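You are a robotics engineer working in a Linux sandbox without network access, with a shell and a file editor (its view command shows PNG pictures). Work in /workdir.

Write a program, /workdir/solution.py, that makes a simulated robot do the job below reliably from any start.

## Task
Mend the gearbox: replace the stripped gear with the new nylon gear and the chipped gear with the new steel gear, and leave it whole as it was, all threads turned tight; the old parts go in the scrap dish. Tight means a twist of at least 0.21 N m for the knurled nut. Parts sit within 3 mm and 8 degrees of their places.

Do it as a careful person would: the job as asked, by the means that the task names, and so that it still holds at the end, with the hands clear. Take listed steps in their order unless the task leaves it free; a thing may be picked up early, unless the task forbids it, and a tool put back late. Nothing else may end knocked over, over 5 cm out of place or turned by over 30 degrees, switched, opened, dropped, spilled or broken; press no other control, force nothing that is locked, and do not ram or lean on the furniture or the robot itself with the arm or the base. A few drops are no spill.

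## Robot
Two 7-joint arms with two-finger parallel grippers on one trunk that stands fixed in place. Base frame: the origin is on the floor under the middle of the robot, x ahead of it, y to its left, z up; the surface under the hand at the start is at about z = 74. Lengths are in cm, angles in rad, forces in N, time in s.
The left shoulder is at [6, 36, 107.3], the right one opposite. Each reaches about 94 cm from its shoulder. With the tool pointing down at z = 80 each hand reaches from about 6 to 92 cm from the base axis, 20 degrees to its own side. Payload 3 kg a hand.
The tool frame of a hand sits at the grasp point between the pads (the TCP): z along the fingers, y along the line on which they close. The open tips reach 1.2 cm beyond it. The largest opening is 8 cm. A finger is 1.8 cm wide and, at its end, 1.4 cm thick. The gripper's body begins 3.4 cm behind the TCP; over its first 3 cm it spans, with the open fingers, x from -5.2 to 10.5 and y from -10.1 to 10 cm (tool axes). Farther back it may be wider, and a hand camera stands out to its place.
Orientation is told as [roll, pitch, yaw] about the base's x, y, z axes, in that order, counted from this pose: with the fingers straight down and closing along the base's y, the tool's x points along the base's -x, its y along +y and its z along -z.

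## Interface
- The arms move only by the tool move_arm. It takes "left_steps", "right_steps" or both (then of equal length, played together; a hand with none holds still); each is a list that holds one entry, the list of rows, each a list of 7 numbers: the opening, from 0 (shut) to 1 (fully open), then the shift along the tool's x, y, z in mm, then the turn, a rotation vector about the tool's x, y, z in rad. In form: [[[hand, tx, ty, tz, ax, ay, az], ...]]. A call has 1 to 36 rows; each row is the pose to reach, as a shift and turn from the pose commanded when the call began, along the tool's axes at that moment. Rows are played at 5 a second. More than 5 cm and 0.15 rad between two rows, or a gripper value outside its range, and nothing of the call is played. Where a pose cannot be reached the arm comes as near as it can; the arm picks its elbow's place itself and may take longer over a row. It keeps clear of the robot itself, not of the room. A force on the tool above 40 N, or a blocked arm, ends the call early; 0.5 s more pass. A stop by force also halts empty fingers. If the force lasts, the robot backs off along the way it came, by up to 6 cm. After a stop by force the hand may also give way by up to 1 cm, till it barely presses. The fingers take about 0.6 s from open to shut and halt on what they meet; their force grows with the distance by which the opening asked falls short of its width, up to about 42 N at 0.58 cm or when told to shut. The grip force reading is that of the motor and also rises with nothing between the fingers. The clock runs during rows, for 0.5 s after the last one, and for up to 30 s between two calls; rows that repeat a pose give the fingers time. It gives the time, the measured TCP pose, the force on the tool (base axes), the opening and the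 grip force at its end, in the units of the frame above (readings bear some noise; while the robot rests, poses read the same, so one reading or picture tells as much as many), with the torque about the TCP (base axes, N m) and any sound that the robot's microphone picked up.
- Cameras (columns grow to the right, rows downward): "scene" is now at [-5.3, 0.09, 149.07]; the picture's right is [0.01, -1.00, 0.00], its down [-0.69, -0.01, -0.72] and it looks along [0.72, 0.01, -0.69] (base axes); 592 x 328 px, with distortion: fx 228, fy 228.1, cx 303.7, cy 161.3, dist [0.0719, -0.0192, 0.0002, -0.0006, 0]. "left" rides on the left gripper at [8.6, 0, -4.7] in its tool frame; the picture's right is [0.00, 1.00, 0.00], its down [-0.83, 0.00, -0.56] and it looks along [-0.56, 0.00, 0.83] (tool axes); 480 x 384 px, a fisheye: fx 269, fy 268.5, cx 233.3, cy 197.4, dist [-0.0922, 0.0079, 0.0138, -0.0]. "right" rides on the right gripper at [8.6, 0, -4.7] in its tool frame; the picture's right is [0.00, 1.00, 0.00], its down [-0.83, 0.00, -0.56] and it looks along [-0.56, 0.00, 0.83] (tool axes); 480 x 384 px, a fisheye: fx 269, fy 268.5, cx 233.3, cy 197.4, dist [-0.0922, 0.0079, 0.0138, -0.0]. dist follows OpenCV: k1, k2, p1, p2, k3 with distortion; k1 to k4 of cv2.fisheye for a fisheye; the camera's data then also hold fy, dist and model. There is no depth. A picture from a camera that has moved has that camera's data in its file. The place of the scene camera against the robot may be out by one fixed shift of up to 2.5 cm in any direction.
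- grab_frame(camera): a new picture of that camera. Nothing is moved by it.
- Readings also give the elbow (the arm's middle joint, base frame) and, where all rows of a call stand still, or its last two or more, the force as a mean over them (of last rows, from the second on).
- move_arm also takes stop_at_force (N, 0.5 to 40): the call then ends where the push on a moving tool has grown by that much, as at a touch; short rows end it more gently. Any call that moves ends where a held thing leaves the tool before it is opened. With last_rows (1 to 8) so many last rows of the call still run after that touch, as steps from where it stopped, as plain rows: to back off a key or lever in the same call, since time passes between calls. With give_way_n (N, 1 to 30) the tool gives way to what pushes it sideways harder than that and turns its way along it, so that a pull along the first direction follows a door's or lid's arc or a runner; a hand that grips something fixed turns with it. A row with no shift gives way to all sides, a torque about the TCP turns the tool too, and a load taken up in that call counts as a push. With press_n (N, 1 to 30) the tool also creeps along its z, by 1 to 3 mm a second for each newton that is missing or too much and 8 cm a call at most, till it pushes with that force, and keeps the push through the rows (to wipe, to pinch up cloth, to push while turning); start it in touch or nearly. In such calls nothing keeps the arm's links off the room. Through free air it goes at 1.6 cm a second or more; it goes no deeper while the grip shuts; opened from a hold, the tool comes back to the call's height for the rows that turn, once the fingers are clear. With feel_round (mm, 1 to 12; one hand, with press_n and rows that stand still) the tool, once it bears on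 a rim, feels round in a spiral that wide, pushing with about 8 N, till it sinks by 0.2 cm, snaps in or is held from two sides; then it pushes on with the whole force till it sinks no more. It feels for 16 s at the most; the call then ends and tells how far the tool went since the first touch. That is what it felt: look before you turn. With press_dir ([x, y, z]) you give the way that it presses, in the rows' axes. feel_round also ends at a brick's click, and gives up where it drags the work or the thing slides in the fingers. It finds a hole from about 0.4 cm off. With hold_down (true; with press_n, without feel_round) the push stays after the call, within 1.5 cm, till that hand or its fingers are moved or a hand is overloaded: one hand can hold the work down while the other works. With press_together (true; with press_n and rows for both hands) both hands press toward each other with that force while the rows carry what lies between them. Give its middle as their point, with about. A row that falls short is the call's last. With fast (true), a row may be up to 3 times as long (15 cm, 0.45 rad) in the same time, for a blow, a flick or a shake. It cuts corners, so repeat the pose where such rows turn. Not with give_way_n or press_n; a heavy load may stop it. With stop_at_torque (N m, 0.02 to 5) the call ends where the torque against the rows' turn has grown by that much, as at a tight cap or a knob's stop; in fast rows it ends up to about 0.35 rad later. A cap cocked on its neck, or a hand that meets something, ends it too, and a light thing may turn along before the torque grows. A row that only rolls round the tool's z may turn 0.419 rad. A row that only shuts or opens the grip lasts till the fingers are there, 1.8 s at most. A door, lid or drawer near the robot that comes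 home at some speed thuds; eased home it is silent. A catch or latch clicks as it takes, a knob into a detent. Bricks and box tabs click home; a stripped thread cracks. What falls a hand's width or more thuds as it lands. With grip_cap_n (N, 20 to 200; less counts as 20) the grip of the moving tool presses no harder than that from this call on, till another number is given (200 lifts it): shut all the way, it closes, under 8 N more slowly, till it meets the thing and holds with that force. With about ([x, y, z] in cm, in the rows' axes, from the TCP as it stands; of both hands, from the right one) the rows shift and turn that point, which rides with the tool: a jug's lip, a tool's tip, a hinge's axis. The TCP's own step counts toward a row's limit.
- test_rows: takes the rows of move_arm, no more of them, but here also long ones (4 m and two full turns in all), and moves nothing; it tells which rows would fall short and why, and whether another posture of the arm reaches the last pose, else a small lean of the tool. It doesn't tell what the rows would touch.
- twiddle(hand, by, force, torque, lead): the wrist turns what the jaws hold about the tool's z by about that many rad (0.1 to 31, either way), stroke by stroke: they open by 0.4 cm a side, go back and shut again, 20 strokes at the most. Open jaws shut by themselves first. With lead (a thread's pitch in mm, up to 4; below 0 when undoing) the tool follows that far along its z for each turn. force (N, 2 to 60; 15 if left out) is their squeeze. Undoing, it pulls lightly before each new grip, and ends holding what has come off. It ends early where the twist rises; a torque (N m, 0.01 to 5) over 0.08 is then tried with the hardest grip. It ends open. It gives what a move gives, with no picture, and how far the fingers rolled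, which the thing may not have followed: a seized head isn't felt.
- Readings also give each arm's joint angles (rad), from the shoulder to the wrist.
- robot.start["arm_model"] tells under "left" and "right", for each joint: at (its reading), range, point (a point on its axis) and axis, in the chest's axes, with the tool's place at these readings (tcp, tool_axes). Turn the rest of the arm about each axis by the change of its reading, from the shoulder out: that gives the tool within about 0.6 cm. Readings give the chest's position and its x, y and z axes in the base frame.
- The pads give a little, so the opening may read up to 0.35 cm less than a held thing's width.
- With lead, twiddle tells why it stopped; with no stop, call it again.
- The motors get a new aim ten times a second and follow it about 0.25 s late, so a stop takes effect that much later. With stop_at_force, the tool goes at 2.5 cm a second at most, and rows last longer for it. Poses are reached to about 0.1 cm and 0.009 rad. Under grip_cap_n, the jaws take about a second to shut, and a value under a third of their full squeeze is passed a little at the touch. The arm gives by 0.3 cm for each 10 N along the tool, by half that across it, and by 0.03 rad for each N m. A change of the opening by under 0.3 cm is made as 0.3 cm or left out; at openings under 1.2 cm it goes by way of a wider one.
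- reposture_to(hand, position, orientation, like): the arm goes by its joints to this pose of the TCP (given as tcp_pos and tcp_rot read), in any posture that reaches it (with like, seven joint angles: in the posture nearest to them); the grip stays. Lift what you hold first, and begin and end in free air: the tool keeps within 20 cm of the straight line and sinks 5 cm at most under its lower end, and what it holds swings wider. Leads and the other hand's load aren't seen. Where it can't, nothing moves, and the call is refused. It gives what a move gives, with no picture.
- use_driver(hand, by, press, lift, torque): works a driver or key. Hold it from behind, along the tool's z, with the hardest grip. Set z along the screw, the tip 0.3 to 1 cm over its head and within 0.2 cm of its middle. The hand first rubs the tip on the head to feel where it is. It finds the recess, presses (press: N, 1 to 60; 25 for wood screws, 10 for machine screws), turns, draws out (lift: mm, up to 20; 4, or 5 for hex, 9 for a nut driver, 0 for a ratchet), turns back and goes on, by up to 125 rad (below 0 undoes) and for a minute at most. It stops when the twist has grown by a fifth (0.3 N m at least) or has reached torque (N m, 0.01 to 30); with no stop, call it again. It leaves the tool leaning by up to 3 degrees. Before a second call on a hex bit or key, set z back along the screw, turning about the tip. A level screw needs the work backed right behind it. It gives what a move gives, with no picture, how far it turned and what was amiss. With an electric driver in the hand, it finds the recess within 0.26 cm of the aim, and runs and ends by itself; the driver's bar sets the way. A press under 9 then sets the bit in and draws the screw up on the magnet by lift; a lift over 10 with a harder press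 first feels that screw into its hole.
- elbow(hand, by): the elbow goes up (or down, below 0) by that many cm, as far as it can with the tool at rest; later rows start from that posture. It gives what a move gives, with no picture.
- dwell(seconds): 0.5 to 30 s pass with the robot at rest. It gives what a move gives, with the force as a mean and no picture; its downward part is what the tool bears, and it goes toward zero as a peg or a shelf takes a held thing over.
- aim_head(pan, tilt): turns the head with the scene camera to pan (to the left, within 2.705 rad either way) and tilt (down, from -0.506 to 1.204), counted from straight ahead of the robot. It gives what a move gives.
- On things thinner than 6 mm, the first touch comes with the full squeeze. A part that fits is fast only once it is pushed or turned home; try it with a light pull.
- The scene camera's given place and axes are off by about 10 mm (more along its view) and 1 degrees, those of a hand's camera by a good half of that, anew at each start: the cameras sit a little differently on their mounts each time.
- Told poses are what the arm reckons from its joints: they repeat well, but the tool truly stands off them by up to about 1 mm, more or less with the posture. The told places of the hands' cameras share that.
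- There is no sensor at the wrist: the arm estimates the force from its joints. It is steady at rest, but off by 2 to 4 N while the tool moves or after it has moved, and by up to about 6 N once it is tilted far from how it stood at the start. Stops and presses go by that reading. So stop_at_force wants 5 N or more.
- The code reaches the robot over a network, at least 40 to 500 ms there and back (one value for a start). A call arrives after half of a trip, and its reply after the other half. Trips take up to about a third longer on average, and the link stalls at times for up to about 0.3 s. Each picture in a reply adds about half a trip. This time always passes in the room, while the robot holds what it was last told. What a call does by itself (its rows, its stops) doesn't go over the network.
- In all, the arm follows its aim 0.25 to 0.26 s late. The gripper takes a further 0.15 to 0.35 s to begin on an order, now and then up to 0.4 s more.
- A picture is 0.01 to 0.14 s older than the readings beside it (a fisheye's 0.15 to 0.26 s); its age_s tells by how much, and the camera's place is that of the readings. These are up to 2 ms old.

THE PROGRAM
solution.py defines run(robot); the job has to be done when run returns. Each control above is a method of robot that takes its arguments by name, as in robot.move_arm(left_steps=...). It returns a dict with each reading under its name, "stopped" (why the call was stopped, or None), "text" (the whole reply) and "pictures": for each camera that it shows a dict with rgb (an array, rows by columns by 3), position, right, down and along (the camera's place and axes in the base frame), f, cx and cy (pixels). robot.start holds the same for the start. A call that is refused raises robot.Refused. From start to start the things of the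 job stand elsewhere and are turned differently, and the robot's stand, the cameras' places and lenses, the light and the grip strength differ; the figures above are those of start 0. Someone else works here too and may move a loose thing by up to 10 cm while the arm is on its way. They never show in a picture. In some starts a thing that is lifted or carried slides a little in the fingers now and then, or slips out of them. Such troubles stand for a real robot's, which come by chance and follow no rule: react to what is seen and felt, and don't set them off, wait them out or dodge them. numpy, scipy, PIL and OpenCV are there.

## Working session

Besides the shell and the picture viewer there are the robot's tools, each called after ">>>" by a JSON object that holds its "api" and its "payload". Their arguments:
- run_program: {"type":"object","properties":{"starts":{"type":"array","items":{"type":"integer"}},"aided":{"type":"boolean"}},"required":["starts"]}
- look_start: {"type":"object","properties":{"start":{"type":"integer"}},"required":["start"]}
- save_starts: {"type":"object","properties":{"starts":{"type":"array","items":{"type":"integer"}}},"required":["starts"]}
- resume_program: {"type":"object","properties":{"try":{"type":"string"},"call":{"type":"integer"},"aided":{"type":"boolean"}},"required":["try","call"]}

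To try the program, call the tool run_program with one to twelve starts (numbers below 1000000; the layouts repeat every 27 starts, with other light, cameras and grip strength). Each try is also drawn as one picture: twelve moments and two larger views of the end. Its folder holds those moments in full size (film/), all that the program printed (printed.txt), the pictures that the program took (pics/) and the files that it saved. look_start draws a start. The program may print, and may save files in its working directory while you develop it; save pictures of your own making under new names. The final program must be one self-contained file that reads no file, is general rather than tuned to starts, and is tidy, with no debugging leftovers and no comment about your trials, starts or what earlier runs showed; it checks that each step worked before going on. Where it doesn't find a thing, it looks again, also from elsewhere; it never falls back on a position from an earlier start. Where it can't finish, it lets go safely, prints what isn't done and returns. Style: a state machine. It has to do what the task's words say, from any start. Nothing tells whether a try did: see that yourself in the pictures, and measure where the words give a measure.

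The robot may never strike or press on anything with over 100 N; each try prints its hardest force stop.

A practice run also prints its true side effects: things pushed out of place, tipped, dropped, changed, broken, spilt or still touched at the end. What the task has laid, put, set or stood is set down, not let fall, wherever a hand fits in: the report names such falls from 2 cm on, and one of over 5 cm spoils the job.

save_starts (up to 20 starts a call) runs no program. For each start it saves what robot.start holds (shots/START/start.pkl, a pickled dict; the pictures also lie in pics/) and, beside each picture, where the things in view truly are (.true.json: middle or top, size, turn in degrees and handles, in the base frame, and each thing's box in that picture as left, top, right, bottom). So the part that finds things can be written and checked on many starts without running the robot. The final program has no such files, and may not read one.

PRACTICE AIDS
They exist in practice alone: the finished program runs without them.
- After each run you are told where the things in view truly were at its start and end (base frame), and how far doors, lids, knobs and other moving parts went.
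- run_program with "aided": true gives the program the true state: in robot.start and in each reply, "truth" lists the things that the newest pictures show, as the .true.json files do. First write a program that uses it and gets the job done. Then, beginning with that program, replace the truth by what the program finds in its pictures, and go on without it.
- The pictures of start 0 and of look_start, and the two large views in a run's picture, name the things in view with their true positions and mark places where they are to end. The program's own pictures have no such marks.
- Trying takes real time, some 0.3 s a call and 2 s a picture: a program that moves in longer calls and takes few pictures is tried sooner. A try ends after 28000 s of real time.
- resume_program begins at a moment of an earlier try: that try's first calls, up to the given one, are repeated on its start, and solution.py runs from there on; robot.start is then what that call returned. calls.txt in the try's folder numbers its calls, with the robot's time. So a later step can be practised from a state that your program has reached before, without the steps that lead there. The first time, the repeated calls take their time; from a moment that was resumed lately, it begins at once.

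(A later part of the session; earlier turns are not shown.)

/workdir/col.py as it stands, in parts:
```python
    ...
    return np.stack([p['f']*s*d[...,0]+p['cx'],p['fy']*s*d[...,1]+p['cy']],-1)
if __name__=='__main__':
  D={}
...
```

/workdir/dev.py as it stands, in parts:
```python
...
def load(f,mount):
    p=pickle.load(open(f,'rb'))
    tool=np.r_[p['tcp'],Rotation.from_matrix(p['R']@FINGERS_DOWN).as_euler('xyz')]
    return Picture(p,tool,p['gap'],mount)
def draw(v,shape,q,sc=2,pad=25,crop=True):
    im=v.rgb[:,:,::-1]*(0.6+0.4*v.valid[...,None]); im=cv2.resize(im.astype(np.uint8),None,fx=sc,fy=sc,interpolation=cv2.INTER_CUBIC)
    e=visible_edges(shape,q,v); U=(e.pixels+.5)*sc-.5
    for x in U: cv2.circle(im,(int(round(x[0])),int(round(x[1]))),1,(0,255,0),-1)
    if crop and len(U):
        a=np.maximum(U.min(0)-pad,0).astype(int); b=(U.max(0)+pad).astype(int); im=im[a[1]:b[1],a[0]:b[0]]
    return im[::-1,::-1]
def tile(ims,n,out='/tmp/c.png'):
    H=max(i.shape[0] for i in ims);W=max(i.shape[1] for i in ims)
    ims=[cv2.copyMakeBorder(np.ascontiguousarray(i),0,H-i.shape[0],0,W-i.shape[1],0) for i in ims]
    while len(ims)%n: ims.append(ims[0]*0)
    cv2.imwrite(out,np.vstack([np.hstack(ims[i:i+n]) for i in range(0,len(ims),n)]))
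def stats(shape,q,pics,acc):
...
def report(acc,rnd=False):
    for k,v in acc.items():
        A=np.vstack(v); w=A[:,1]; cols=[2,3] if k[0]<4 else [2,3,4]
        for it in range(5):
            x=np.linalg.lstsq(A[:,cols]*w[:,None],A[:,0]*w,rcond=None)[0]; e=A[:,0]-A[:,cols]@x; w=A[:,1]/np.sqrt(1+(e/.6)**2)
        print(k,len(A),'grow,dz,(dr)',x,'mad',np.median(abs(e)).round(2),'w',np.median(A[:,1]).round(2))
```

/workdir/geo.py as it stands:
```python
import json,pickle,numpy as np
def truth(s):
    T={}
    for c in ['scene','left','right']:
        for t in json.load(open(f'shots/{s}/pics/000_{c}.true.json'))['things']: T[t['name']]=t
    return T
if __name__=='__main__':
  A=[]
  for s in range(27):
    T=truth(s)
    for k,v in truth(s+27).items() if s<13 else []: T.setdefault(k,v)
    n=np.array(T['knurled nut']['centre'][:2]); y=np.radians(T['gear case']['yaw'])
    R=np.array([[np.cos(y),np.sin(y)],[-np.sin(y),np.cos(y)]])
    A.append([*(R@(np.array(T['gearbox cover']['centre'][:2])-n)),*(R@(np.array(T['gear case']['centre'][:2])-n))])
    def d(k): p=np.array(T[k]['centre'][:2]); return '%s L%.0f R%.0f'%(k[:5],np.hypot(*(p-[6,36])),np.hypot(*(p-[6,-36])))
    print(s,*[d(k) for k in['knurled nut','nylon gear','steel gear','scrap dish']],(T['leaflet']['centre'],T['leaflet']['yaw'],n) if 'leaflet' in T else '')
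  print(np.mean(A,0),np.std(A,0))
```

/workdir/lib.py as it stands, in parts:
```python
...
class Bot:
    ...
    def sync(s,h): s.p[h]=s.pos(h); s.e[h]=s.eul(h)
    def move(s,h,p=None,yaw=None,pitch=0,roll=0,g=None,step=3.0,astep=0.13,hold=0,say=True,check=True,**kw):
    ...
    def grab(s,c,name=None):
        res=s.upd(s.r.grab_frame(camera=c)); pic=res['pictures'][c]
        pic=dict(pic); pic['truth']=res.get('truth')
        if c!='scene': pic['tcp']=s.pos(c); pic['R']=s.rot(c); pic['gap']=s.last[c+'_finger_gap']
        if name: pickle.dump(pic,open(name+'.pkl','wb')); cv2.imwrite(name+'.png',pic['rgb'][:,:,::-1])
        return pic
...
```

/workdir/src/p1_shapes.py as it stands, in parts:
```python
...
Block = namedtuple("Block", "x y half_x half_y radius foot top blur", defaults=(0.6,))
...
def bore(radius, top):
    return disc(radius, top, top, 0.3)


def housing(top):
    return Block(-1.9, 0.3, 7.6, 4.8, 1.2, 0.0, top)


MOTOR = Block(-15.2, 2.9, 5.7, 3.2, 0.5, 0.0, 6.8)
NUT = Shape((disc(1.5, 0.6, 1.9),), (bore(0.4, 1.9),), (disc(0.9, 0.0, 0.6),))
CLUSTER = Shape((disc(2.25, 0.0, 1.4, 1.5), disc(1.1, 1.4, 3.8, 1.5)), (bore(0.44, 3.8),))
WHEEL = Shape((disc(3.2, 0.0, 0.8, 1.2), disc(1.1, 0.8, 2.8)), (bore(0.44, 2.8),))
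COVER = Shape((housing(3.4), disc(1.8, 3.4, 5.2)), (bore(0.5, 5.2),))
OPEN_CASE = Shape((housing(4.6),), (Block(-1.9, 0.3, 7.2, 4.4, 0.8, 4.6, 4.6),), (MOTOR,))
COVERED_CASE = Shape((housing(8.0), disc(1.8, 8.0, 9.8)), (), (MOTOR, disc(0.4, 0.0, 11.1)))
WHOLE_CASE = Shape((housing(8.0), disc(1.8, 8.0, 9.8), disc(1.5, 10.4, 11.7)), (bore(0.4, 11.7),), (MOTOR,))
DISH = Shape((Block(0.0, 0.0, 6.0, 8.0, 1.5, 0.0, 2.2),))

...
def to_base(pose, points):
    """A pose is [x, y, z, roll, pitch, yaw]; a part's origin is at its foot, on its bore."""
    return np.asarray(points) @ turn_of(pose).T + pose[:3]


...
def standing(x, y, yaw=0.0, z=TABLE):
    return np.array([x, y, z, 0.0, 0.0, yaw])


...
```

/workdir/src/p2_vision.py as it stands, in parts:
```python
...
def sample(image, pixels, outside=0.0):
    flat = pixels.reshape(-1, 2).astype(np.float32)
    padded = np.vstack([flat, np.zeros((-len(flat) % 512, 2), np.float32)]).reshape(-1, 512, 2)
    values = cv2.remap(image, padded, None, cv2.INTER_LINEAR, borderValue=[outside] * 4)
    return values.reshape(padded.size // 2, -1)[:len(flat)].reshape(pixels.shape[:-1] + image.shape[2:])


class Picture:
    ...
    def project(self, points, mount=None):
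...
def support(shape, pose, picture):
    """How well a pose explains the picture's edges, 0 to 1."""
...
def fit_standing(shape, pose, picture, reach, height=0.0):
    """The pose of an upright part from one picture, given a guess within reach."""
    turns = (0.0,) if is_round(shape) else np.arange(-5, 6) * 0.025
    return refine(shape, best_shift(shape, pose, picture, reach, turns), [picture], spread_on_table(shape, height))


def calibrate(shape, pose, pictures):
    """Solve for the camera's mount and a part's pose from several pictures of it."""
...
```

View /tmp/c.png

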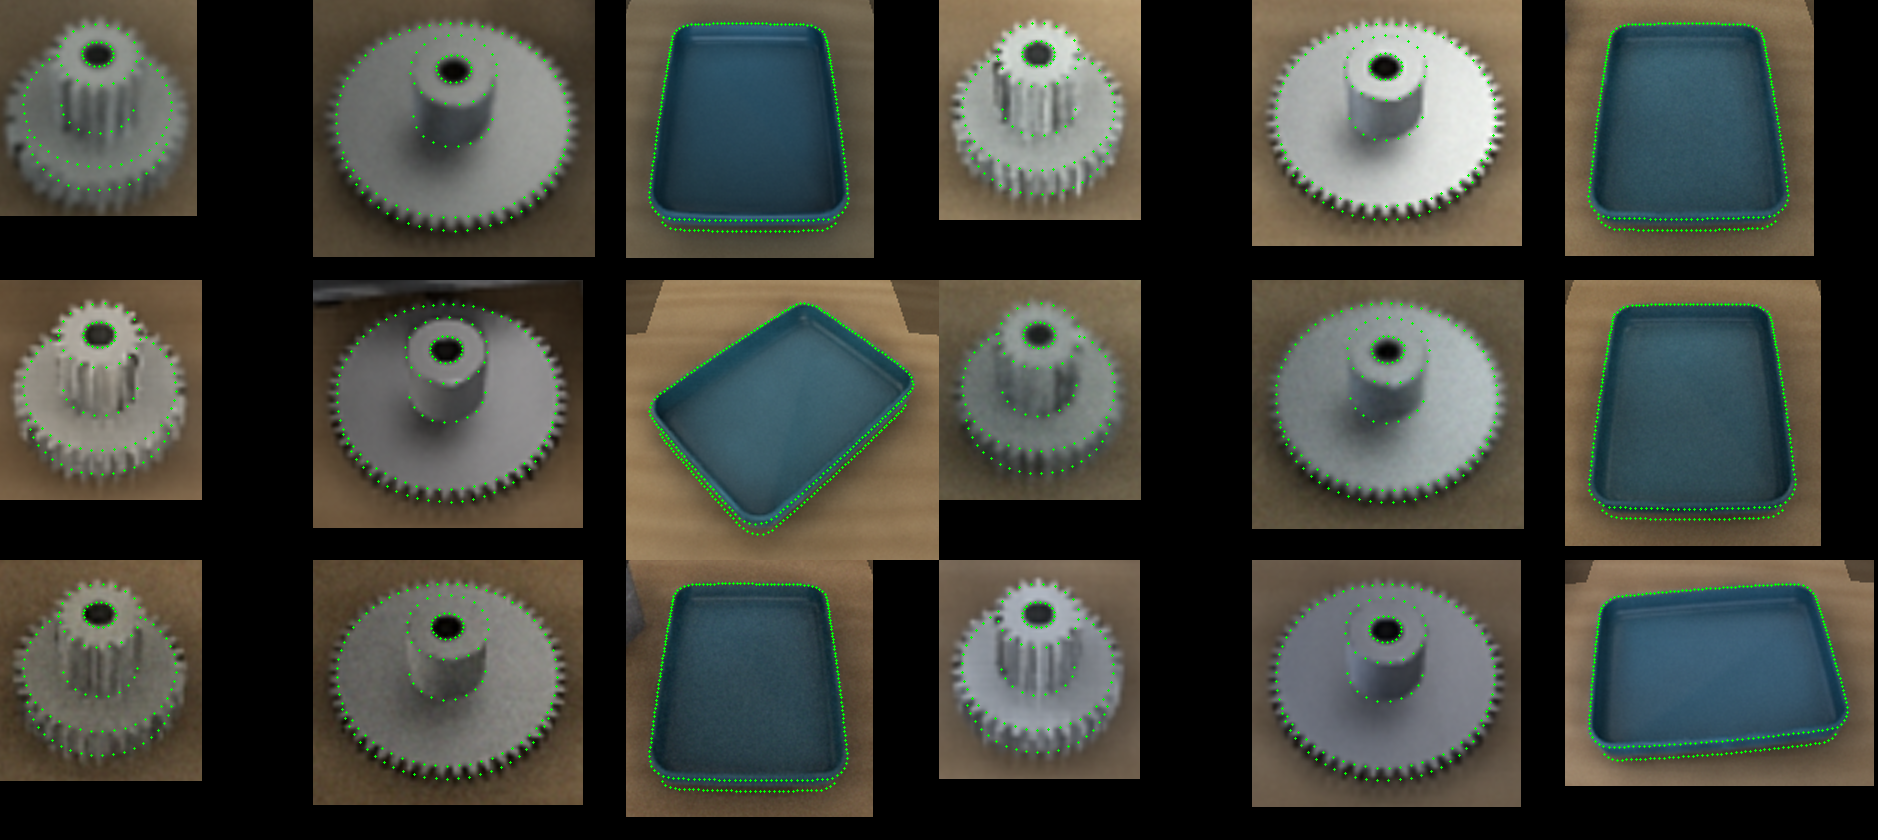

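```bash
cd /workdir && ls runs/004_start7/*.pkl | tr '\n' ' ' && cat > t4.py <<'EOF'
from dev import *
import time
def tr(f,name):
    p=pickle.load(open(f,'rb'))
    return {t['name']:t for t in p['truth']}.get(name)
def casepose(t):
    y=np.radians(t['yaw']); c=np.array(t['centre'][:2]); R=np.array([[np.cos(y),-np.sin(y)],[np.sin(y),np.cos(y)]])
    return standing(*(c-R@[-7.653,0.79]),y)
if __name__=='__main__':
    m=np.zeros(6)
    fs=sorted(glob.glob('runs/004_start7/box*.pkl')); pics=[load(f,m) for f in fs]
    q0=casepose(tr(fs[0],'gear case'))
    q=calibrate(WHOLE_CASE,q0,pics); print(q0,q,m,[support(WHOLE_CASE,q,p) for p in pics])
    np.save('/tmp/m7.npy',m)
    acc={};ims=[]
    for f in sorted(glob.glob('runs/010_start7/em?.pkl'))+sorted(glob.glob('runs/008_start7/in?.pkl')):
        p=load(f,m); q0=casepose(tr(f,'gear case')); q=fit_standing(OPEN_CASE,q0,p,1.0)
        print(f,q-q0,support(OPEN_CASE,q,p)); stats(OPEN_CASE,q,[p],acc); ims.append(draw(p,OPEN_CASE,q,sc=2,pad=120))
    report(acc); tile(ims,3)
EOF
python3 t4.py
```

```text
runs/004_start7/box0.pkl runs/004_start7/box1.pkl runs/004_start7/box2.pkl runs/004_start7/leaf0.pkl runs/004_start7/leaf1.pkl runs/004_start7/leaf2.pkl runs/004_start7/leaf3.pkl runs/004_start7/leaf4.pkl runs/004_start7/nylon0.pkl runs/004_start7/nylon1.pkl runs/004_start7/steel0.pkl runs/004_start7/steel1.pkl [51.166 -6.903 74.     0.     0.    -2.164] [51.28  -6.95  74.008  0.     0.    -2.163] [ 0.242 -0.4    1.08   0.011  0.004  0.002] [0.8416037496404805, 0.8426054281610195, 0.8672608527588794]
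runs/010_start7/em0.pkl [-0.046 -0.05   0.     0.     0.    -0.003] 0.8819456751523244
runs/010_start7/em1.pkl [ 0.085  0.174  0.     0.     0.    -0.004] 0.8968191583918091
runs/010_start7/em2.pkl [-0.125 -0.164  0.     0.     0.    -0.005] 0.9024314776176441
runs/010_start7/em3.pkl [-0.038  0.146  0.     0.     0.    -0.01 ] 0.8968497364164755
runs/010_start7/em4.pkl [-0.04  -0.153  0.     0.     0.    -0.004] 0.9029223074281424
runs/008_start7/in0.pkl [-0.003  0.188  0.     0.     0.    -0.005] 0.8709574111233661
runs/008_start7/in1.pkl [-0.104  0.057  0.     0.     0.    -0.002] 0.9741944463227283
runs/008_start7/in2.pkl [-0.168 -0.084  0.     0.     0.    -0.004] 0.8812946490394972
runs/008_start7/in3.pkl [ 0.019  0.068  0.     0.     0.    -0.004] 0.8915924280684822
(7.6, 0.0) 415 grow,dz,(dr) [0.022 0.515 0.035] mad 0.22 w 0.77
(7.6, 4.6) 1396 grow,dz,(dr) [0.02  0.009 0.028] mad 0.23 w 1.53
(7.2, 4.6) 1354 grow,dz,(dr) [ 0.029  0.04  -0.   ] mad 0.23 w 1.63
```

View /tmp/c.png

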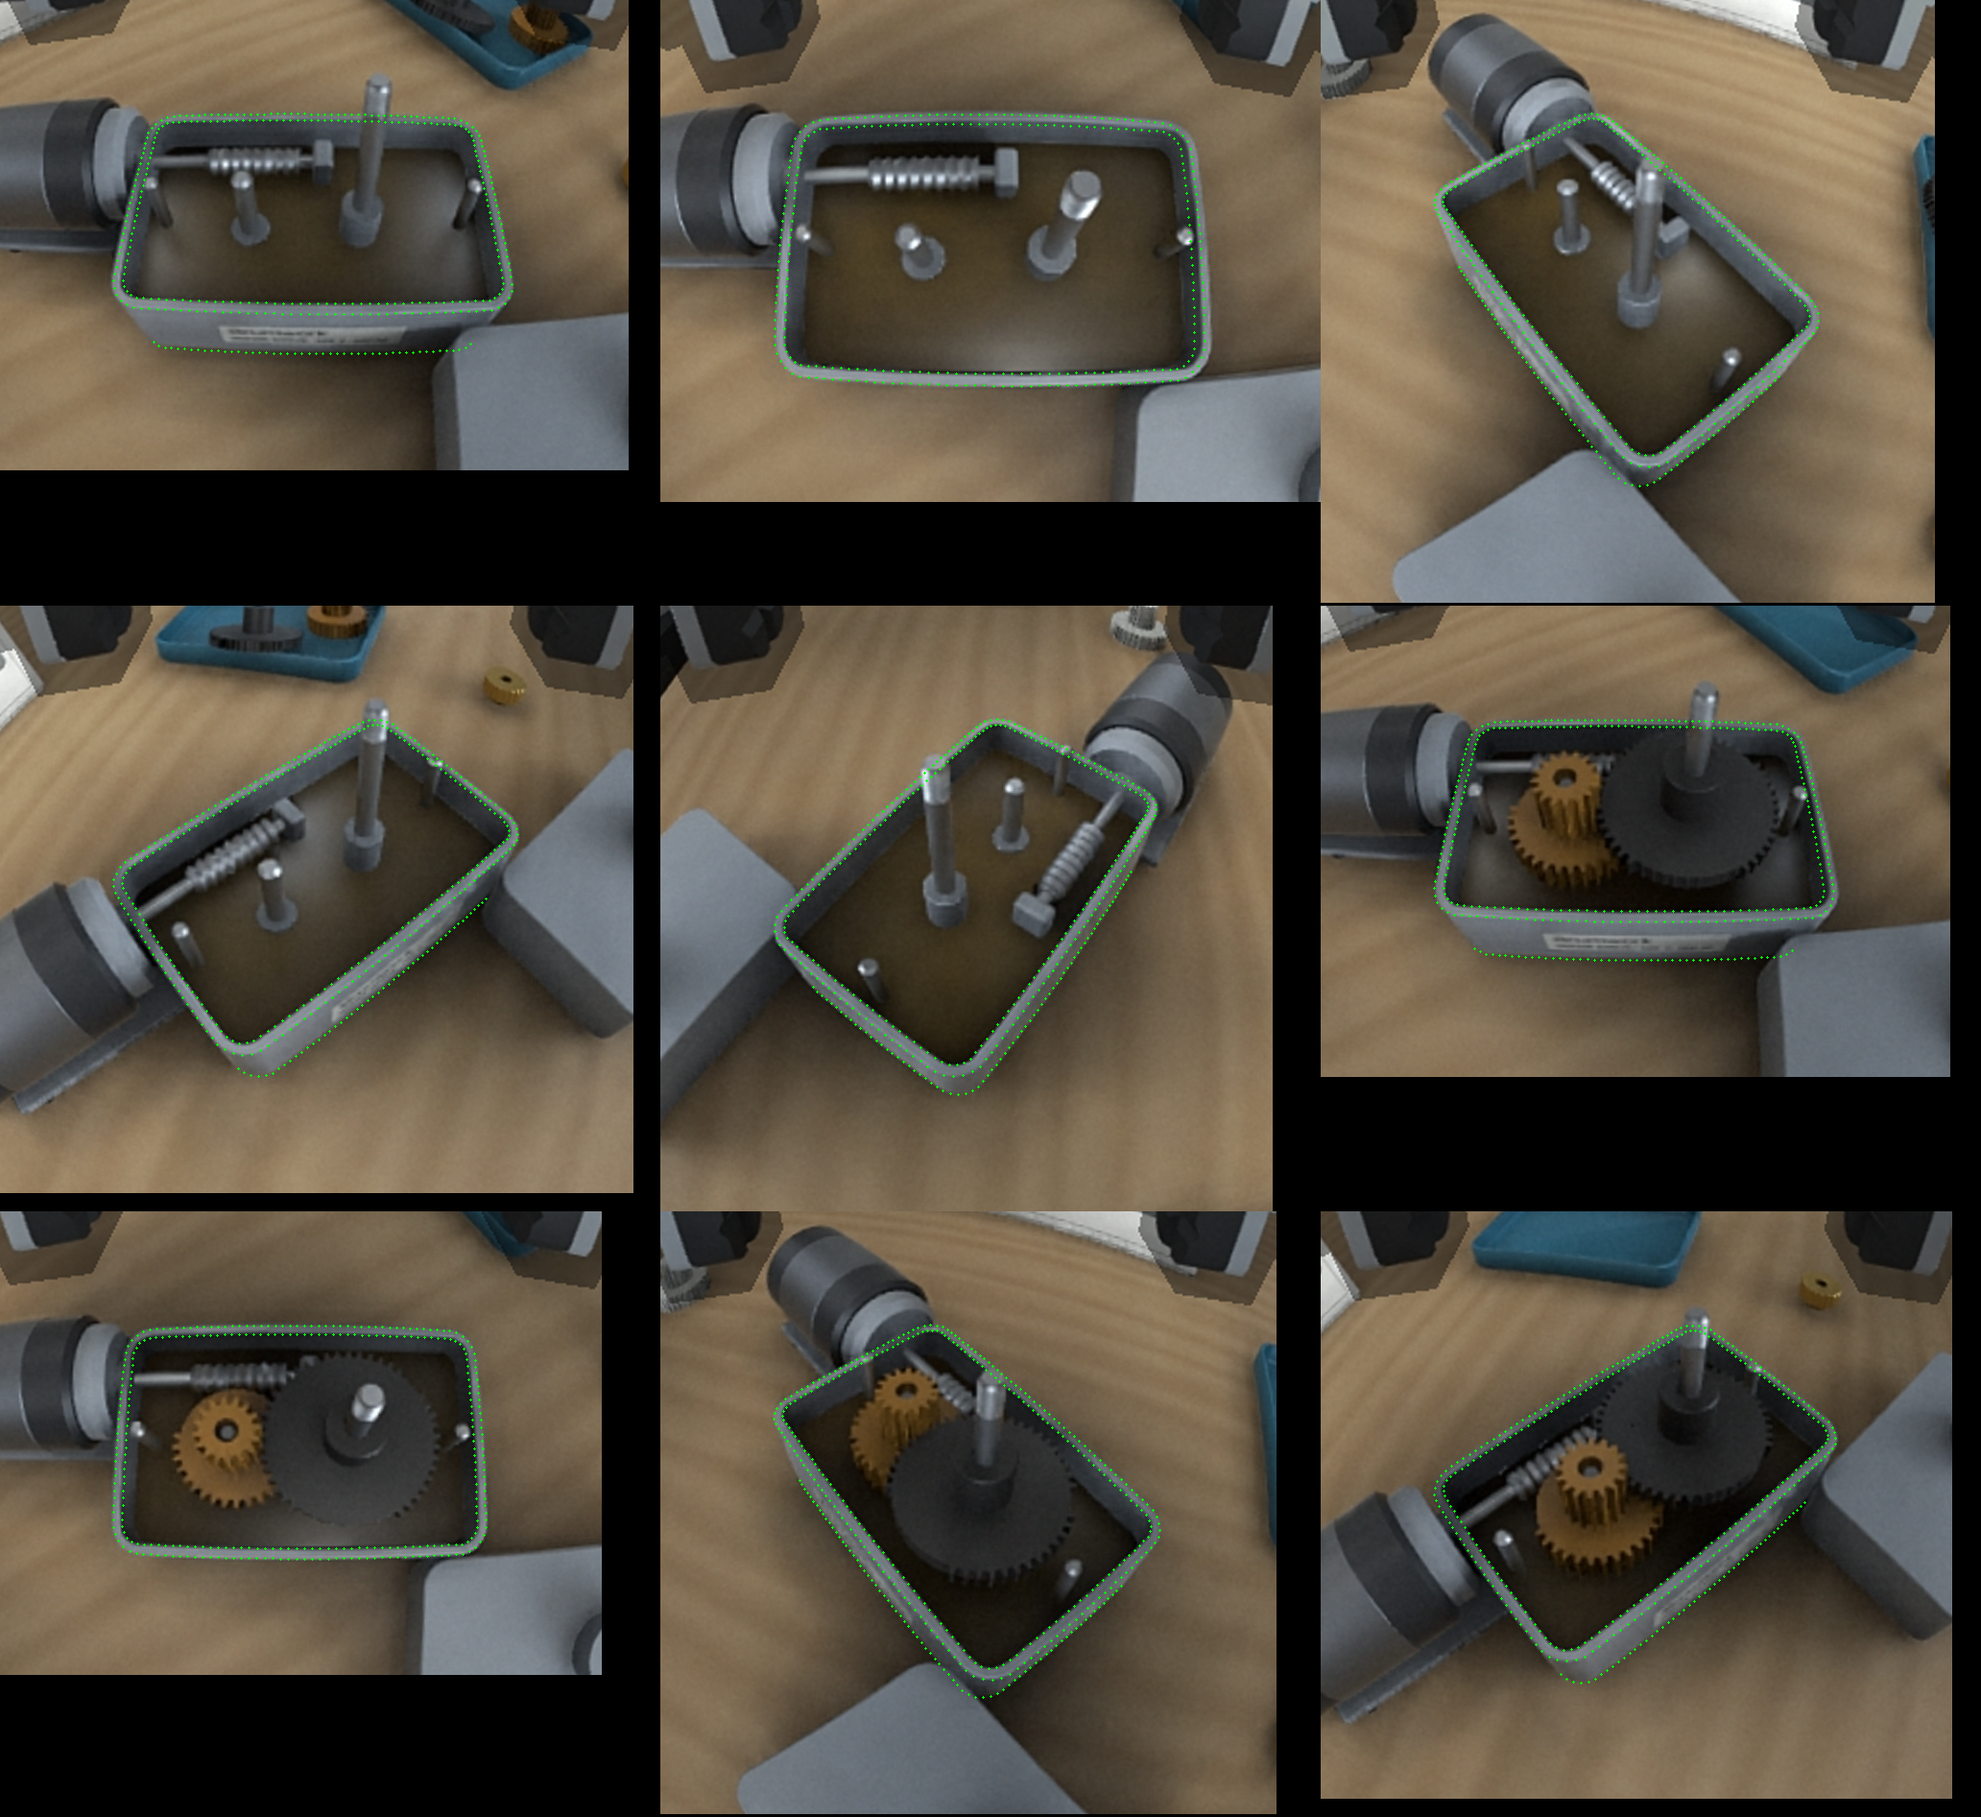

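```bash
cd /workdir && python3 - <<'EOF'
import re
s=open('src/p1_shapes.py').read()
s=s.replace("def housing(top):\n    return Block(-1.9, 0.3, 7.6, 4.8, 1.2, 0.0, top)","def housing(foot, top):\n    return Block(-1.9, 0.3, 7.6, 4.8, 1.2, foot, top)")
s=s.replace("housing(3.4)","housing(0.0, 3.4)").replace("housing(4.6)","housing(0.5, 4.6)").replace("housing(8.0)","housing(0.5, 8.0)")
s=s.replace("bore(0.44,","bore(0.4,").replace("6.0, 8.0, 1.5,","6.0, 8.0, 1.7,")
open('src/p1_shapes.py','w').write(s)
EOF
cat > t5.py <<'EOF'
from dev import *
def feats(p):
    L=np.log(cv2.GaussianBlur(p.rgb,(0,0),1.0)+6)
    r,g,b=cv2.split(L)
    return np.dstack([r-b,g-(r+b)/2,(r+g+b)/3])
for d in sorted(glob.glob('runs/015_start*/')):
    print(d)
    for f in ['sv_left','nylon0','nylon1','steel0','steel2','sv_right','scrap0','scrap2','box0','box2']:
        p=load(d+f+'.pkl',np.zeros(6)); F=feats(p)[p.valid>0]
        h,e=np.histogram(F[:,0],bins=np.arange(-0.5,1.5,0.02)); h=np.convolve(h,[1,2,3,2,1],'same'); w=e[h.argmax()]+.01
        m=abs(F[:,0]-w)<.08
        print('  ',f,np.median(F[m],0).round(2),m.mean().round(2),end='')
    print()
EOF
python3 t5.py
```

```text
runs/015_start0/
   sv_left [0.43 0.06 4.46] 0.73   nylon0 [0.42 0.06 4.52] 0.83   nylon1 [0.41 0.06 4.5 ] 0.84   steel0 [0.43 0.06 4.38] 0.82   steel2 [0.43 0.06 4.26] 0.77   sv_right [0.34 0.06 4.56] 0.66   scrap0 [0.33 0.06 4.56] 0.74   scrap2 [0.33 0.06 4.64] 0.78   box0 [0.44 0.06 4.51] 0.61   box2 [0.44 0.06 4.47] 0.53
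runs/015_start13/
   sv_left [0.42 0.06 4.86] 0.76   nylon0 [0.42 0.06 4.85] 0.93   nylon1 [0.42 0.06 4.74] 0.92   steel0 [0.43 0.06 4.83] 0.87   steel2 [0.42 0.06 4.83] 0.88   sv_right [0.44 0.06 4.8 ] 0.67   scrap0 [0.45 0.06 4.73] 0.73   scrap2 [0.44 0.06 4.71] 0.76   box0 [0.45 0.06 4.85] 0.59   box2 [0.44 0.06 4.77] 0.51
runs/015_start15/
   sv_left [0.49 0.04 4.64] 0.72   nylon0 [0.49 0.04 4.63] 0.77   nylon1 [0.5  0.04 4.53] 0.76   steel0 [0.49 0.04 4.51] 0.73   steel2 [0.48 0.04 4.53] 0.61   sv_right [0.48 0.06 4.87] 0.74   scrap0 [0.49 0.06 4.8 ] 0.72   scrap2 [0.49 0.06 4.77] 0.76   box0 [0.5  0.05 4.55] 0.6   box2 [0.49 0.04 4.63] 0.5
runs/015_start20/
   sv_left [0.38 0.07 4.67] 0.71   nylon0 [0.38 0.07 4.63] 0.87   nylon1 [0.37 0.07 4.6 ] 0.89   steel0 [0.38 0.07 4.54] 0.78   steel2 [0.39 0.07 4.47] 0.74   sv_right [0.5  0.06 4.76] 0.72   scrap0 [0.5  0.06 4.67] 0.77   scrap2 [0.49 0.06 4.76] 0.78   box0 [0.38 0.07 4.68] 0.61   box2 [0.37 0.07 4.65] 0.56
runs/015_start24/
   sv_left [0.52 0.06 4.52] 0.71   nylon0 [0.52 0.06 4.44] 0.87   nylon1 [0.53 0.06 4.41] 0.88   steel0 [0.53 0.06 4.37] 0.86   steel2 [0.53 0.06 4.37] 0.87   sv_right [0.51 0.04 4.61] 0.72   scrap0 [0.51 0.04 4.63] 0.69   scrap2 [0.5  0.04 4.72] 0.75   box0 [0.51 0.04 4.64] 0.61   box2 [0.51 0.04 4.64] 0.5
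runs/015_start26/
   sv_left [0.34 0.02 4.63] 0.73   nylon0 [0.33 0.02 4.71] 0.79   nylon1 [0.32 0.02 4.71] 0.8   steel0 [0.33 0.02 4.58] 0.8   steel2 [0.31 0.02 4.6 ] 0.75   sv_right [0.39 0.03 4.64] 0.73   scrap0 [0.39 0.03 4.76] 0.73   scrap2 [0.39 0.03 4.67] 0.76   box0 [0.33 0.02 4.67] 0.6   box2 [0.32 0.02 4.74] 0.48
runs/015_start4/
   sv_left [0.41 0.06 4.73] 0.71   nylon0 [0.41 0.06 4.7 ] 0.91   nylon1 [0.41 0.06 4.66] 0.87   steel0 [0.42 0.06 4.66] 0.86   steel2 [0.42 0.06 4.65] 0.89   sv_right [0.45 0.06 4.7 ] 0.68   scrap0 [0.44 0.06 4.72] 0.66   scrap2 [0.44 0.06 4.78] 0.73   box0 [0.45 0.06 4.72] 0.59   box2 [0.44 0.06 4.72] 0.49
runs/015_start5/
   sv_left [0.43 0.04 4.74] 0.66   nylon0 [0.44 0.05 4.59] 0.78   nylon1 [0.43 0.04 4.64] 0.84   steel0 [0.43 0.04 4.6 ] 0.86   steel2 [0.44 0.05 4.54] 0.89   sv_right [0.45 0.04 4.67] 0.63   scrap0 [0.44 0.04 4.74] 0.68   scrap2 [0.44 0.04 4.75] 0.72   box0 [0.46 0.04 4.64] 0.6   box2 [0.46 0.04 4.59] 0.49
runs/015_start6/
   sv_left [0.42 0.05 4.82] 0.76   nylon0 [0.42 0.05 4.64] 0.81   nylon1 [0.42 0.05 4.64] 0.79   steel0 [0.41 0.05 4.7 ] 0.76   steel2 [0.42 0.05 4.54] 0.7   sv_right [0.5  0.03 4.79] 0.76   scrap0 [0.5  0.03 4.73] 0.68   scrap2 [0.5  0.03 4.73] 0.7   box0 [0.42 0.05 4.79] 0.56   box2 [0.42 0.05 4.67] 0.5
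runs/015_start8/
   sv_left [0.52 0.05 4.77] 0.63   nylon0 [0.51 0.04 4.79] 0.66   nylon1 [0.52 0.04 4.67] 0.61   steel0 [0.52 0.04 4.75] 0.7   steel2 [0.51 0.04 4.79] 0.64   sv_right [0.4  0.04 4.95] 0.61   scrap0 [0.4  0.04 4.93] 0.66   scrap2 [0.4  0.04 4.85] 0.72   box0 [0.41 0.04 4.92] 0.67   box2 [0.41 0.04 4.84] 0.58
```

```bash
cd /workdir && cat > t6.py <<'EOF'
from dev import *
def tints(rgb):
    r,g,b=cv2.split(np.log(cv2.GaussianBlur(rgb,(0,0),1.0)+6))
    return np.dstack([r-b,g-(r+b)/2,(r+g+b)/3])
def ref(p):
    F=tints(p.rgb)[p.valid>0]
    h,e=np.histogram(F[:,0],bins=np.arange(-0.5,1.5,0.02)); h=np.convolve(h,[1,2,3,2,1],'same'); w=e[h.argmax()]+.01
    return np.median(F[abs(F[:,0]-w)<.08],0)
def ramp(v,a,b): return np.clip((v-a)/(b-a),0,1)
def classes(p,t):
    w,g,l=np.moveaxis(tints(p.rgb)-t,-1,0)
    blue=ramp(w,-.62,-.78)*ramp(g,0.0,.06)
    gold=ramp(w,.1,.2)
    grey=np.maximum(ramp(w,-.13,-.23),ramp(l,-.9,-1.2))*(1-blue)*(1-gold)
    wood=(1-blue)*(1-gold)*(1-grey)
    return wood,grey,blue,gold
def show(p,t):
    wood,grey,blue,gold=classes(p,t)
    im=wood[...,None]*[40,90,40]+grey[...,None]*[230,230,230]+blue[...,None]*[255,60,0]+gold[...,None]*[0,190,255]
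    return (im*(0.3+.7*p.valid[...,None])).astype(np.uint8)[::-1,::-1]
if __name__=='__main__':
    ims=[]
    for s in (0,8,26,20):
      for f in ('sv_left','sv_right'):
        p=load(f'runs/015_start{s}/{f}.pkl',np.zeros(6)); ims.append(show(p,ref(p)))
    t=ref(load('runs/008_start7/nutdown.pkl',np.zeros(6)))
    for f in ['008_start7/nutdown','008_start7/coverdown','008_start7/in0','010_start7/stripdown','010_start7/em0','011_start7/stover','013_start7/covover','008_start7/nutheld']:
        ims.append(show(load(f'runs/{f}.pkl',np.zeros(6)),t))
    tile(ims,4)
EOF
python3 t6.py
```

```text
(no output)
```

View /tmp/c.png

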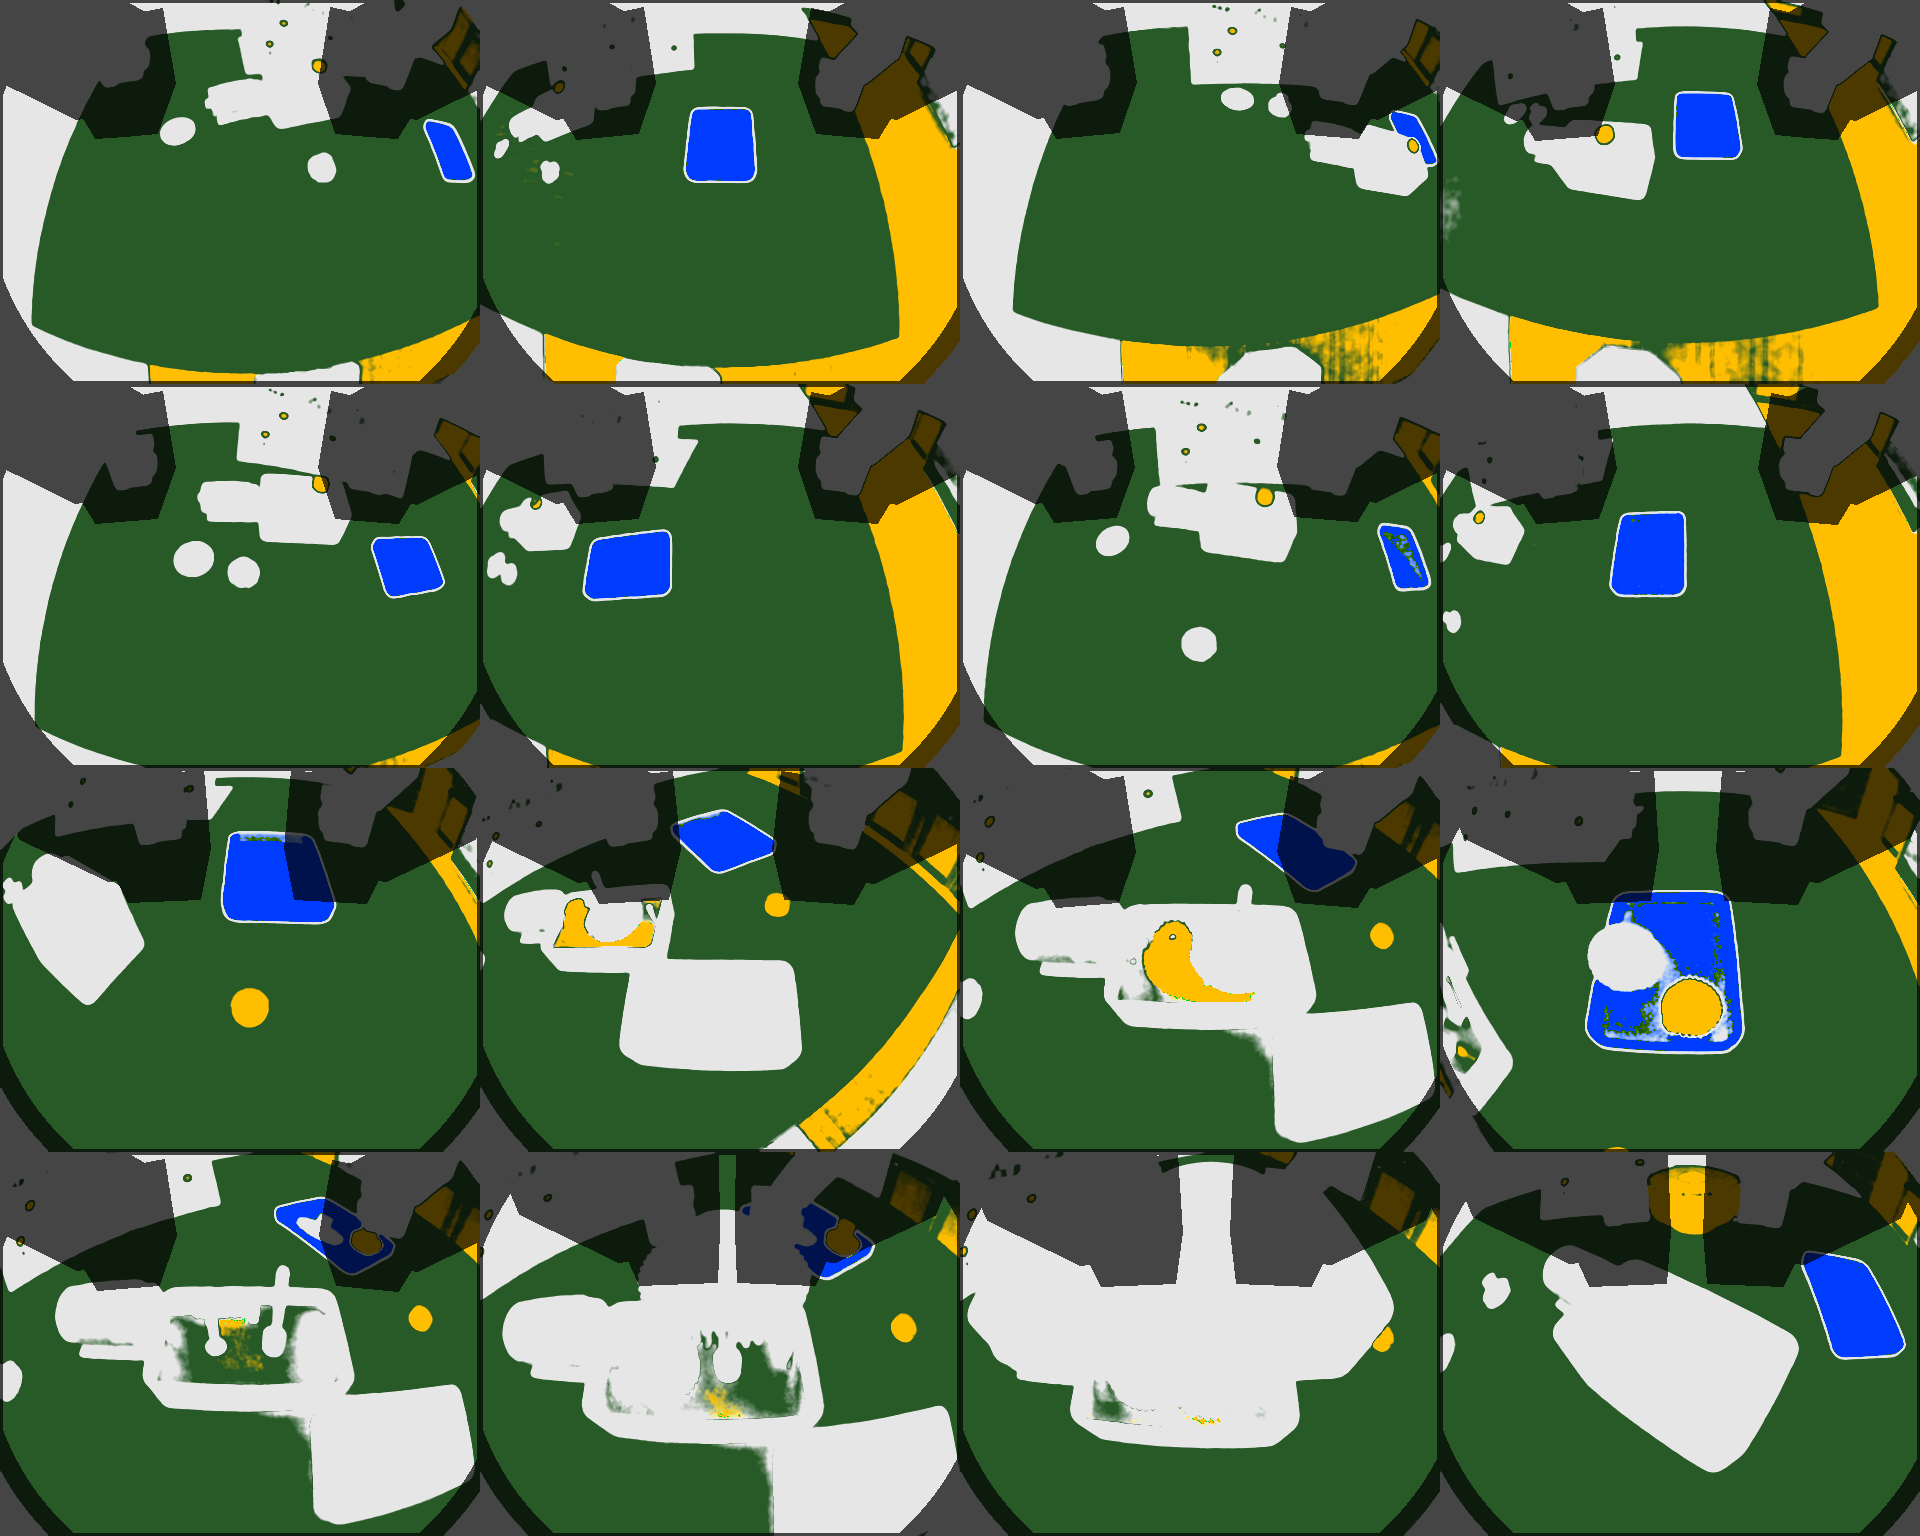

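```bash
cd /workdir && cat > t7.py <<'EOF'
from t4 import *
from t6 import *
m=np.load('/tmp/m7.npy')
fs=sorted(glob.glob('runs/010_start7/em?.pkl'))
pics=[load(f,m) for f in fs]; qs=[fit_standing(OPEN_CASE,casepose(tr(f,'gear case')),p,1.0) for f,p in zip(fs,pics)]
for name,c in [('post',(-4.4,0,6.3)),('dowelA',(-8.4,0,5.8)),('dowelB',(4.5,0,5.8)),('stud',(0,0,11))]:
    g=np.stack(np.meshgrid(*[np.arange(-1.2,1.21,.05)]*3,indexing='ij'),-1)+c
    sc=sum(np.log(sample(cv2.GaussianBlur(p.channels[...,0],(0,0),2),p.project(to_base(q,g)))+5) for p,q in zip(pics,qs))
    print(name,g.reshape(-1,3)[sc.argmax()])
# motor hull
g=np.stack(np.meshgrid(np.arange(-23,-8,.2),np.arange(-3,9,.2),np.arange(0,10,.2),indexing='ij'),-1)
cnt=np.zeros(g.shape[:3]); n=0
for d in sorted(glob.glob('runs/015_start*/')):
    T=pickle.load(open(d+'truth.pkl','rb')); mm=np.zeros(6)
    ps=[load(f,mm) for f in sorted(glob.glob(d+'box?.pkl'))]
    t=T['knurled nut']; q=calibrate(WHOLE_CASE,standing(*t['centre'][:2],np.radians(t['yaw'])),ps)
    for p in ps:
        w=classes(p,ref(p))[0]*p.valid
        cnt+=sample(w.astype(np.float32),p.project(to_base(q,g)))>.8
occ=cnt<=1
a=[(occ.any(k)*255).astype(np.uint8) for k in (2,1,0)]
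tile([cv2.cvtColor(cv2.resize(x,None,fx=8,fy=8,interpolation=0),cv2.COLOR_GRAY2BGR) for x in a],3)
for u in range(0,75,5):
    s=occ[u]
    if s.any(): print(round(g[u,0,0,0],1),'v',g[u][s][:,1].min().round(1),g[u][s][:,1].max().round(1),'z',g[u][s][:,2].max().round(1))
EOF
python3 t7.py
```

```text
post [-4.4  -0.1   6.35]
dowelA [-8.15  0.2   5.85]
dowelB [4.55 0.25 5.75]
stud [ 0.2  -0.25 10.9 ]
-22.0 v 2.8 7.6 z 1.8
-21.0 v 1.4 7.8 z 4.6
-20.0 v 0.2 7.8 z 6.6
-19.0 v -0.2 7.4 z 7.4
-18.0 v -0.2 7.2 z 8.0
-17.0 v -0.2 7.0 z 8.8
-16.0 v -0.2 7.0 z 9.2
-15.0 v 0.0 7.0 z 9.8
-14.0 v 0.0 7.0 z 9.8
-13.0 v -0.2 7.0 z 9.8
-12.0 v -0.4 7.0 z 9.8
-11.0 v -1.4 7.0 z 9.8
-10.0 v -2.2 6.6 z 9.8
-9.0 v -3.0 6.2 z 9.8
```

```bash
cd /workdir && sed -n 95,110p runs/010_start7/calls.txt | cut -c1-200; cat > solution.py <<'EOF'
import sys,os
sys.path.insert(0,'/workdir')
from lib import *
def run(robot):
    b=Bot(robot); h='right'
    b.grab(h)
    t=b.truth['gear case']; y=np.radians(t['yaw']); R=np.array([[np.cos(y),-np.sin(y)],[np.sin(y),np.cos(y)]])
    stud=np.array(t['centre'][:2])-R@[-7.653,0.79]; post=stud+R@[-4.46,0]
    r=robot.test_rows(right_steps=[[[1,0,0,0,0,0,0.1],[1,-500,0,0,0,0,0.1]]]); print(r.keys(), r['text'])
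    r=robot.test_rows(right_steps=[[[1,0,0,0,0,0,0.1]]]); print(r['text'])
    r=robot.test_rows(right_steps=[[[1,0,0,0,0,0,2],[1,0,0,0,0,0,4]]]); print(r['text'])
    b.move(h,[*b.p[h][:2],92],say=False)
    for rel in (40,50,60,70,80,90,110,130,150,165,180,330,345,360,375,390):
        try: b.move(h,[*post,87],y+np.radians(rel),g=.42,say=False)
        except RuntimeError: b.sync(h); continue
        r=b.move(h,[*post,79.5],step=.4,stop_at_force=6,say=False)
        print(rel,r[h+'_tcp_pos'][2],r[h+'_ft_force'],bool(r['stopped']))
        b.move(h,[*post,87],say=False)
EOF
```

```text
95 351.0 s move_arm
96 351.1 s grab_frame
97 353.8 s move_arm
98 354.8 s move_arm
99 355.6 s move_arm
100 355.7 s grab_frame
101 363.7 s move_arm
102 363.8 s grab_frame
```

```bash
cd /workdir && cat runs/010_start7/calls.txt | cut -c1-110 | sed -n 60,100p; grep -n "resume\|call" runs/011_start7/calls.txt | head -5 | cut -c1-200; python3 - <<'EOF'
from geo import *
for s in range(27):
    T=truth(s); n=np.array(T['knurled nut']['centre'][:2])
    print(s,T['gear case']['yaw'],'azL %.0f azR %.0f'%(np.degrees(np.arctan2(n[1]-36,n[0]-6)),np.degrees(np.arctan2(n[1]+36,n[0]-6))),end=' | ')
EOF
```

```text
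60 295.0 s move_arm
61 296.8 s move_arm
62 296.9 s grab_frame
63 299.6 s move_arm
64 299.7 s grab_frame
65 301.0 s move_arm
66 306.0 s move_arm
67 306.1 s grab_frame
68 306.9 s move_arm
69 308.8 s move_arm
70 308.9 s grab_frame
71 310.4 s move_arm
72 312.8 s move_arm
73 312.9 s grab_frame
74 315.6 s move_arm
75 317.0 s move_arm
76 319.8 s move_arm
77 321.2 s move_arm
78 322.8 s move_arm
79 322.9 s grab_frame
80 325.6 s move_arm
81 325.7 s grab_frame
82 327.2 s move_arm
83 327.3 s grab_frame
84 329.6 s move_arm
85 329.7 s grab_frame
86 333.1 s move_arm
87 333.2 s grab_frame
88 338.1 s move_arm
89 339.4 s move_arm
90 339.5 s grab_frame
91 342.8 s move_arm
92 345.2 s move_arm
93 347.4 s move_arm
94 349.4 s move_arm
95 351.0 s move_arm
96 351.1 s grab_frame
97 353.8 s move_arm
98 354.8 s move_arm
99 355.6 s move_arm
100 355.7 s grab_frame
0 -73.0 azL -18 azR 34 | 1 -113.0 azL -39 azR 21 | 2 -129.0 azL -33 azR 29 | 3 -127.0 azL -25 azR 33 | 4 -67.0 azL -39 azR 17 | 5 -48.0 azL -34 azR 17 | 6 -72.0 azL -7 azR 42 | 7 -124.0 azL -44 azR 33 | 8 -99.0 azL -41 azR 23 | 9 -80.0 azL -14 azR 41 | 10 -126.0 azL -41 azR 30 | 11 -111.0 azL -38 azR 20 | 12 -92.0 azL -34 azR 24 | 13 -62.0 azL -28 azR 26 | 14 -123.0 azL -34 azR 25 | 15 -85.0 azL -14 azR 42 | 16 -85.0 azL -25 azR 31 | 17 -126.0 azL -40 azR 25 | 18 -104.0 azL -38 azR 21 | 19 -75.0 azL -34 azR 19 | 20 -99.0 azL -17 azR 42 | 21 -130.0 azL -42 azR 19 | 22 -88.0 azL -30 azR 27 | 23 -136.0 azL -42 azR 26 | 24 -38.0 azL -42 azR 16 | 25 -121.0 azL -31 azR 23 | 26 -91.0 azL -19 azR 38 | 
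```

>>> {"api": "resume_program", "payload": {"try": "runs/010_start7", "call": 73, "aided": true}}

```text
start 7: the program ran to its end; ended at 424 s after 54 calls; force stops 1, the hardest at 40 N; side effects: gb stripped gear was dropped, not set down; picture: runs/016_start7/film.png
truly, at the start (base frame, cm): gear case middle [56.1, -1.0, 79.6], turned -124.0 degrees; nylon gear middle [65.2, 21.7, 75.9], turned -61.0 degrees; steel gear middle [54.3, 30.0, 75.4], turned -102.0 degrees; gearbox cover middle [52.5, -5.5, 81.2], turned -124.0 degrees; knurled nut middle [51.2, -6.9, 84.7], turned -124.0 degrees; scrap top [63.0, -28.0, 74.4], turned -90.0 degrees; scrap dish middle [63.0, -28.0, 75.1], turned -90.0 degrees; leaflet middle [92.5, 1.2, 87.3], turned -99.0 degrees
truly, at the end (base frame, cm): gear case middle [56.1, -1.0, 79.6], turned -124.0 degrees; nylon gear middle [65.2, 21.7, 75.9], turned -61.0 degrees; steel gear middle [54.3, 30.0, 75.4], turned -102.0 degrees; gearbox cover middle [37.3, -10.6, 76.6], turned -124.0 degrees; knurled nut middle [45.1, -25.0, 74.9], turned -135.0 degrees; stripped gear middle [53.7, -3.2, 78.9], turned -108.0 degrees; chipped gear middle [63.0, -24.7, 76.8], turned -89.0 degrees; scrap top [63.0, -28.0, 74.4], turned -90.0 degrees; scrap dish middle [63.0, -28.0, 75.1], turned -90.0 degrees; leaflet middle [92.5, 1.2, 87.3], turned -99.0 degrees
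dict_keys(['stopped', 'text', 'every row is in reach', 'truth', 'pictures']) every row is in reach
every row is in reach
right hand would fall short: row 1, 2 (row 1: the arm would meet the other arm; short by 0.0 cm and 1.204 rad; another posture of the arm reaches the last pose)
40 79.64 [0.3, 3.4, 2.6] True
50 79.63 [-1.2, 3.6, 1.6] True
60 79.62 [-1.6, 1.9, 3.2] False
70 81.67 [-1.4, 4.0, 1.1] True
80 82.51 [0.6, 3.3, -1.7] True
90 82.91 [0.5, 4.9, 0.3] True
110 81.67 [-0.8, 4.0, 1.5] True
130 79.64 [-0.6, 2.5, 1.7] True
150 79.63 [-1.4, 3.1, 3.7] True
165 79.63 [0.3, 2.9, 1.9] False
180 79.63 [-0.6, 3.7, 1.1] True
330 79.62 [-0.5, 1.7, 0.7] True
345 80.6 [-0.7, 3.0, 1.0] True
360 80.61 [-1.4, 3.2, 0.0] True
375 80.58 [-1.3, 2.3, -0.1] True
390 79.61 [-0.5, 2.8, 1.4] True
```

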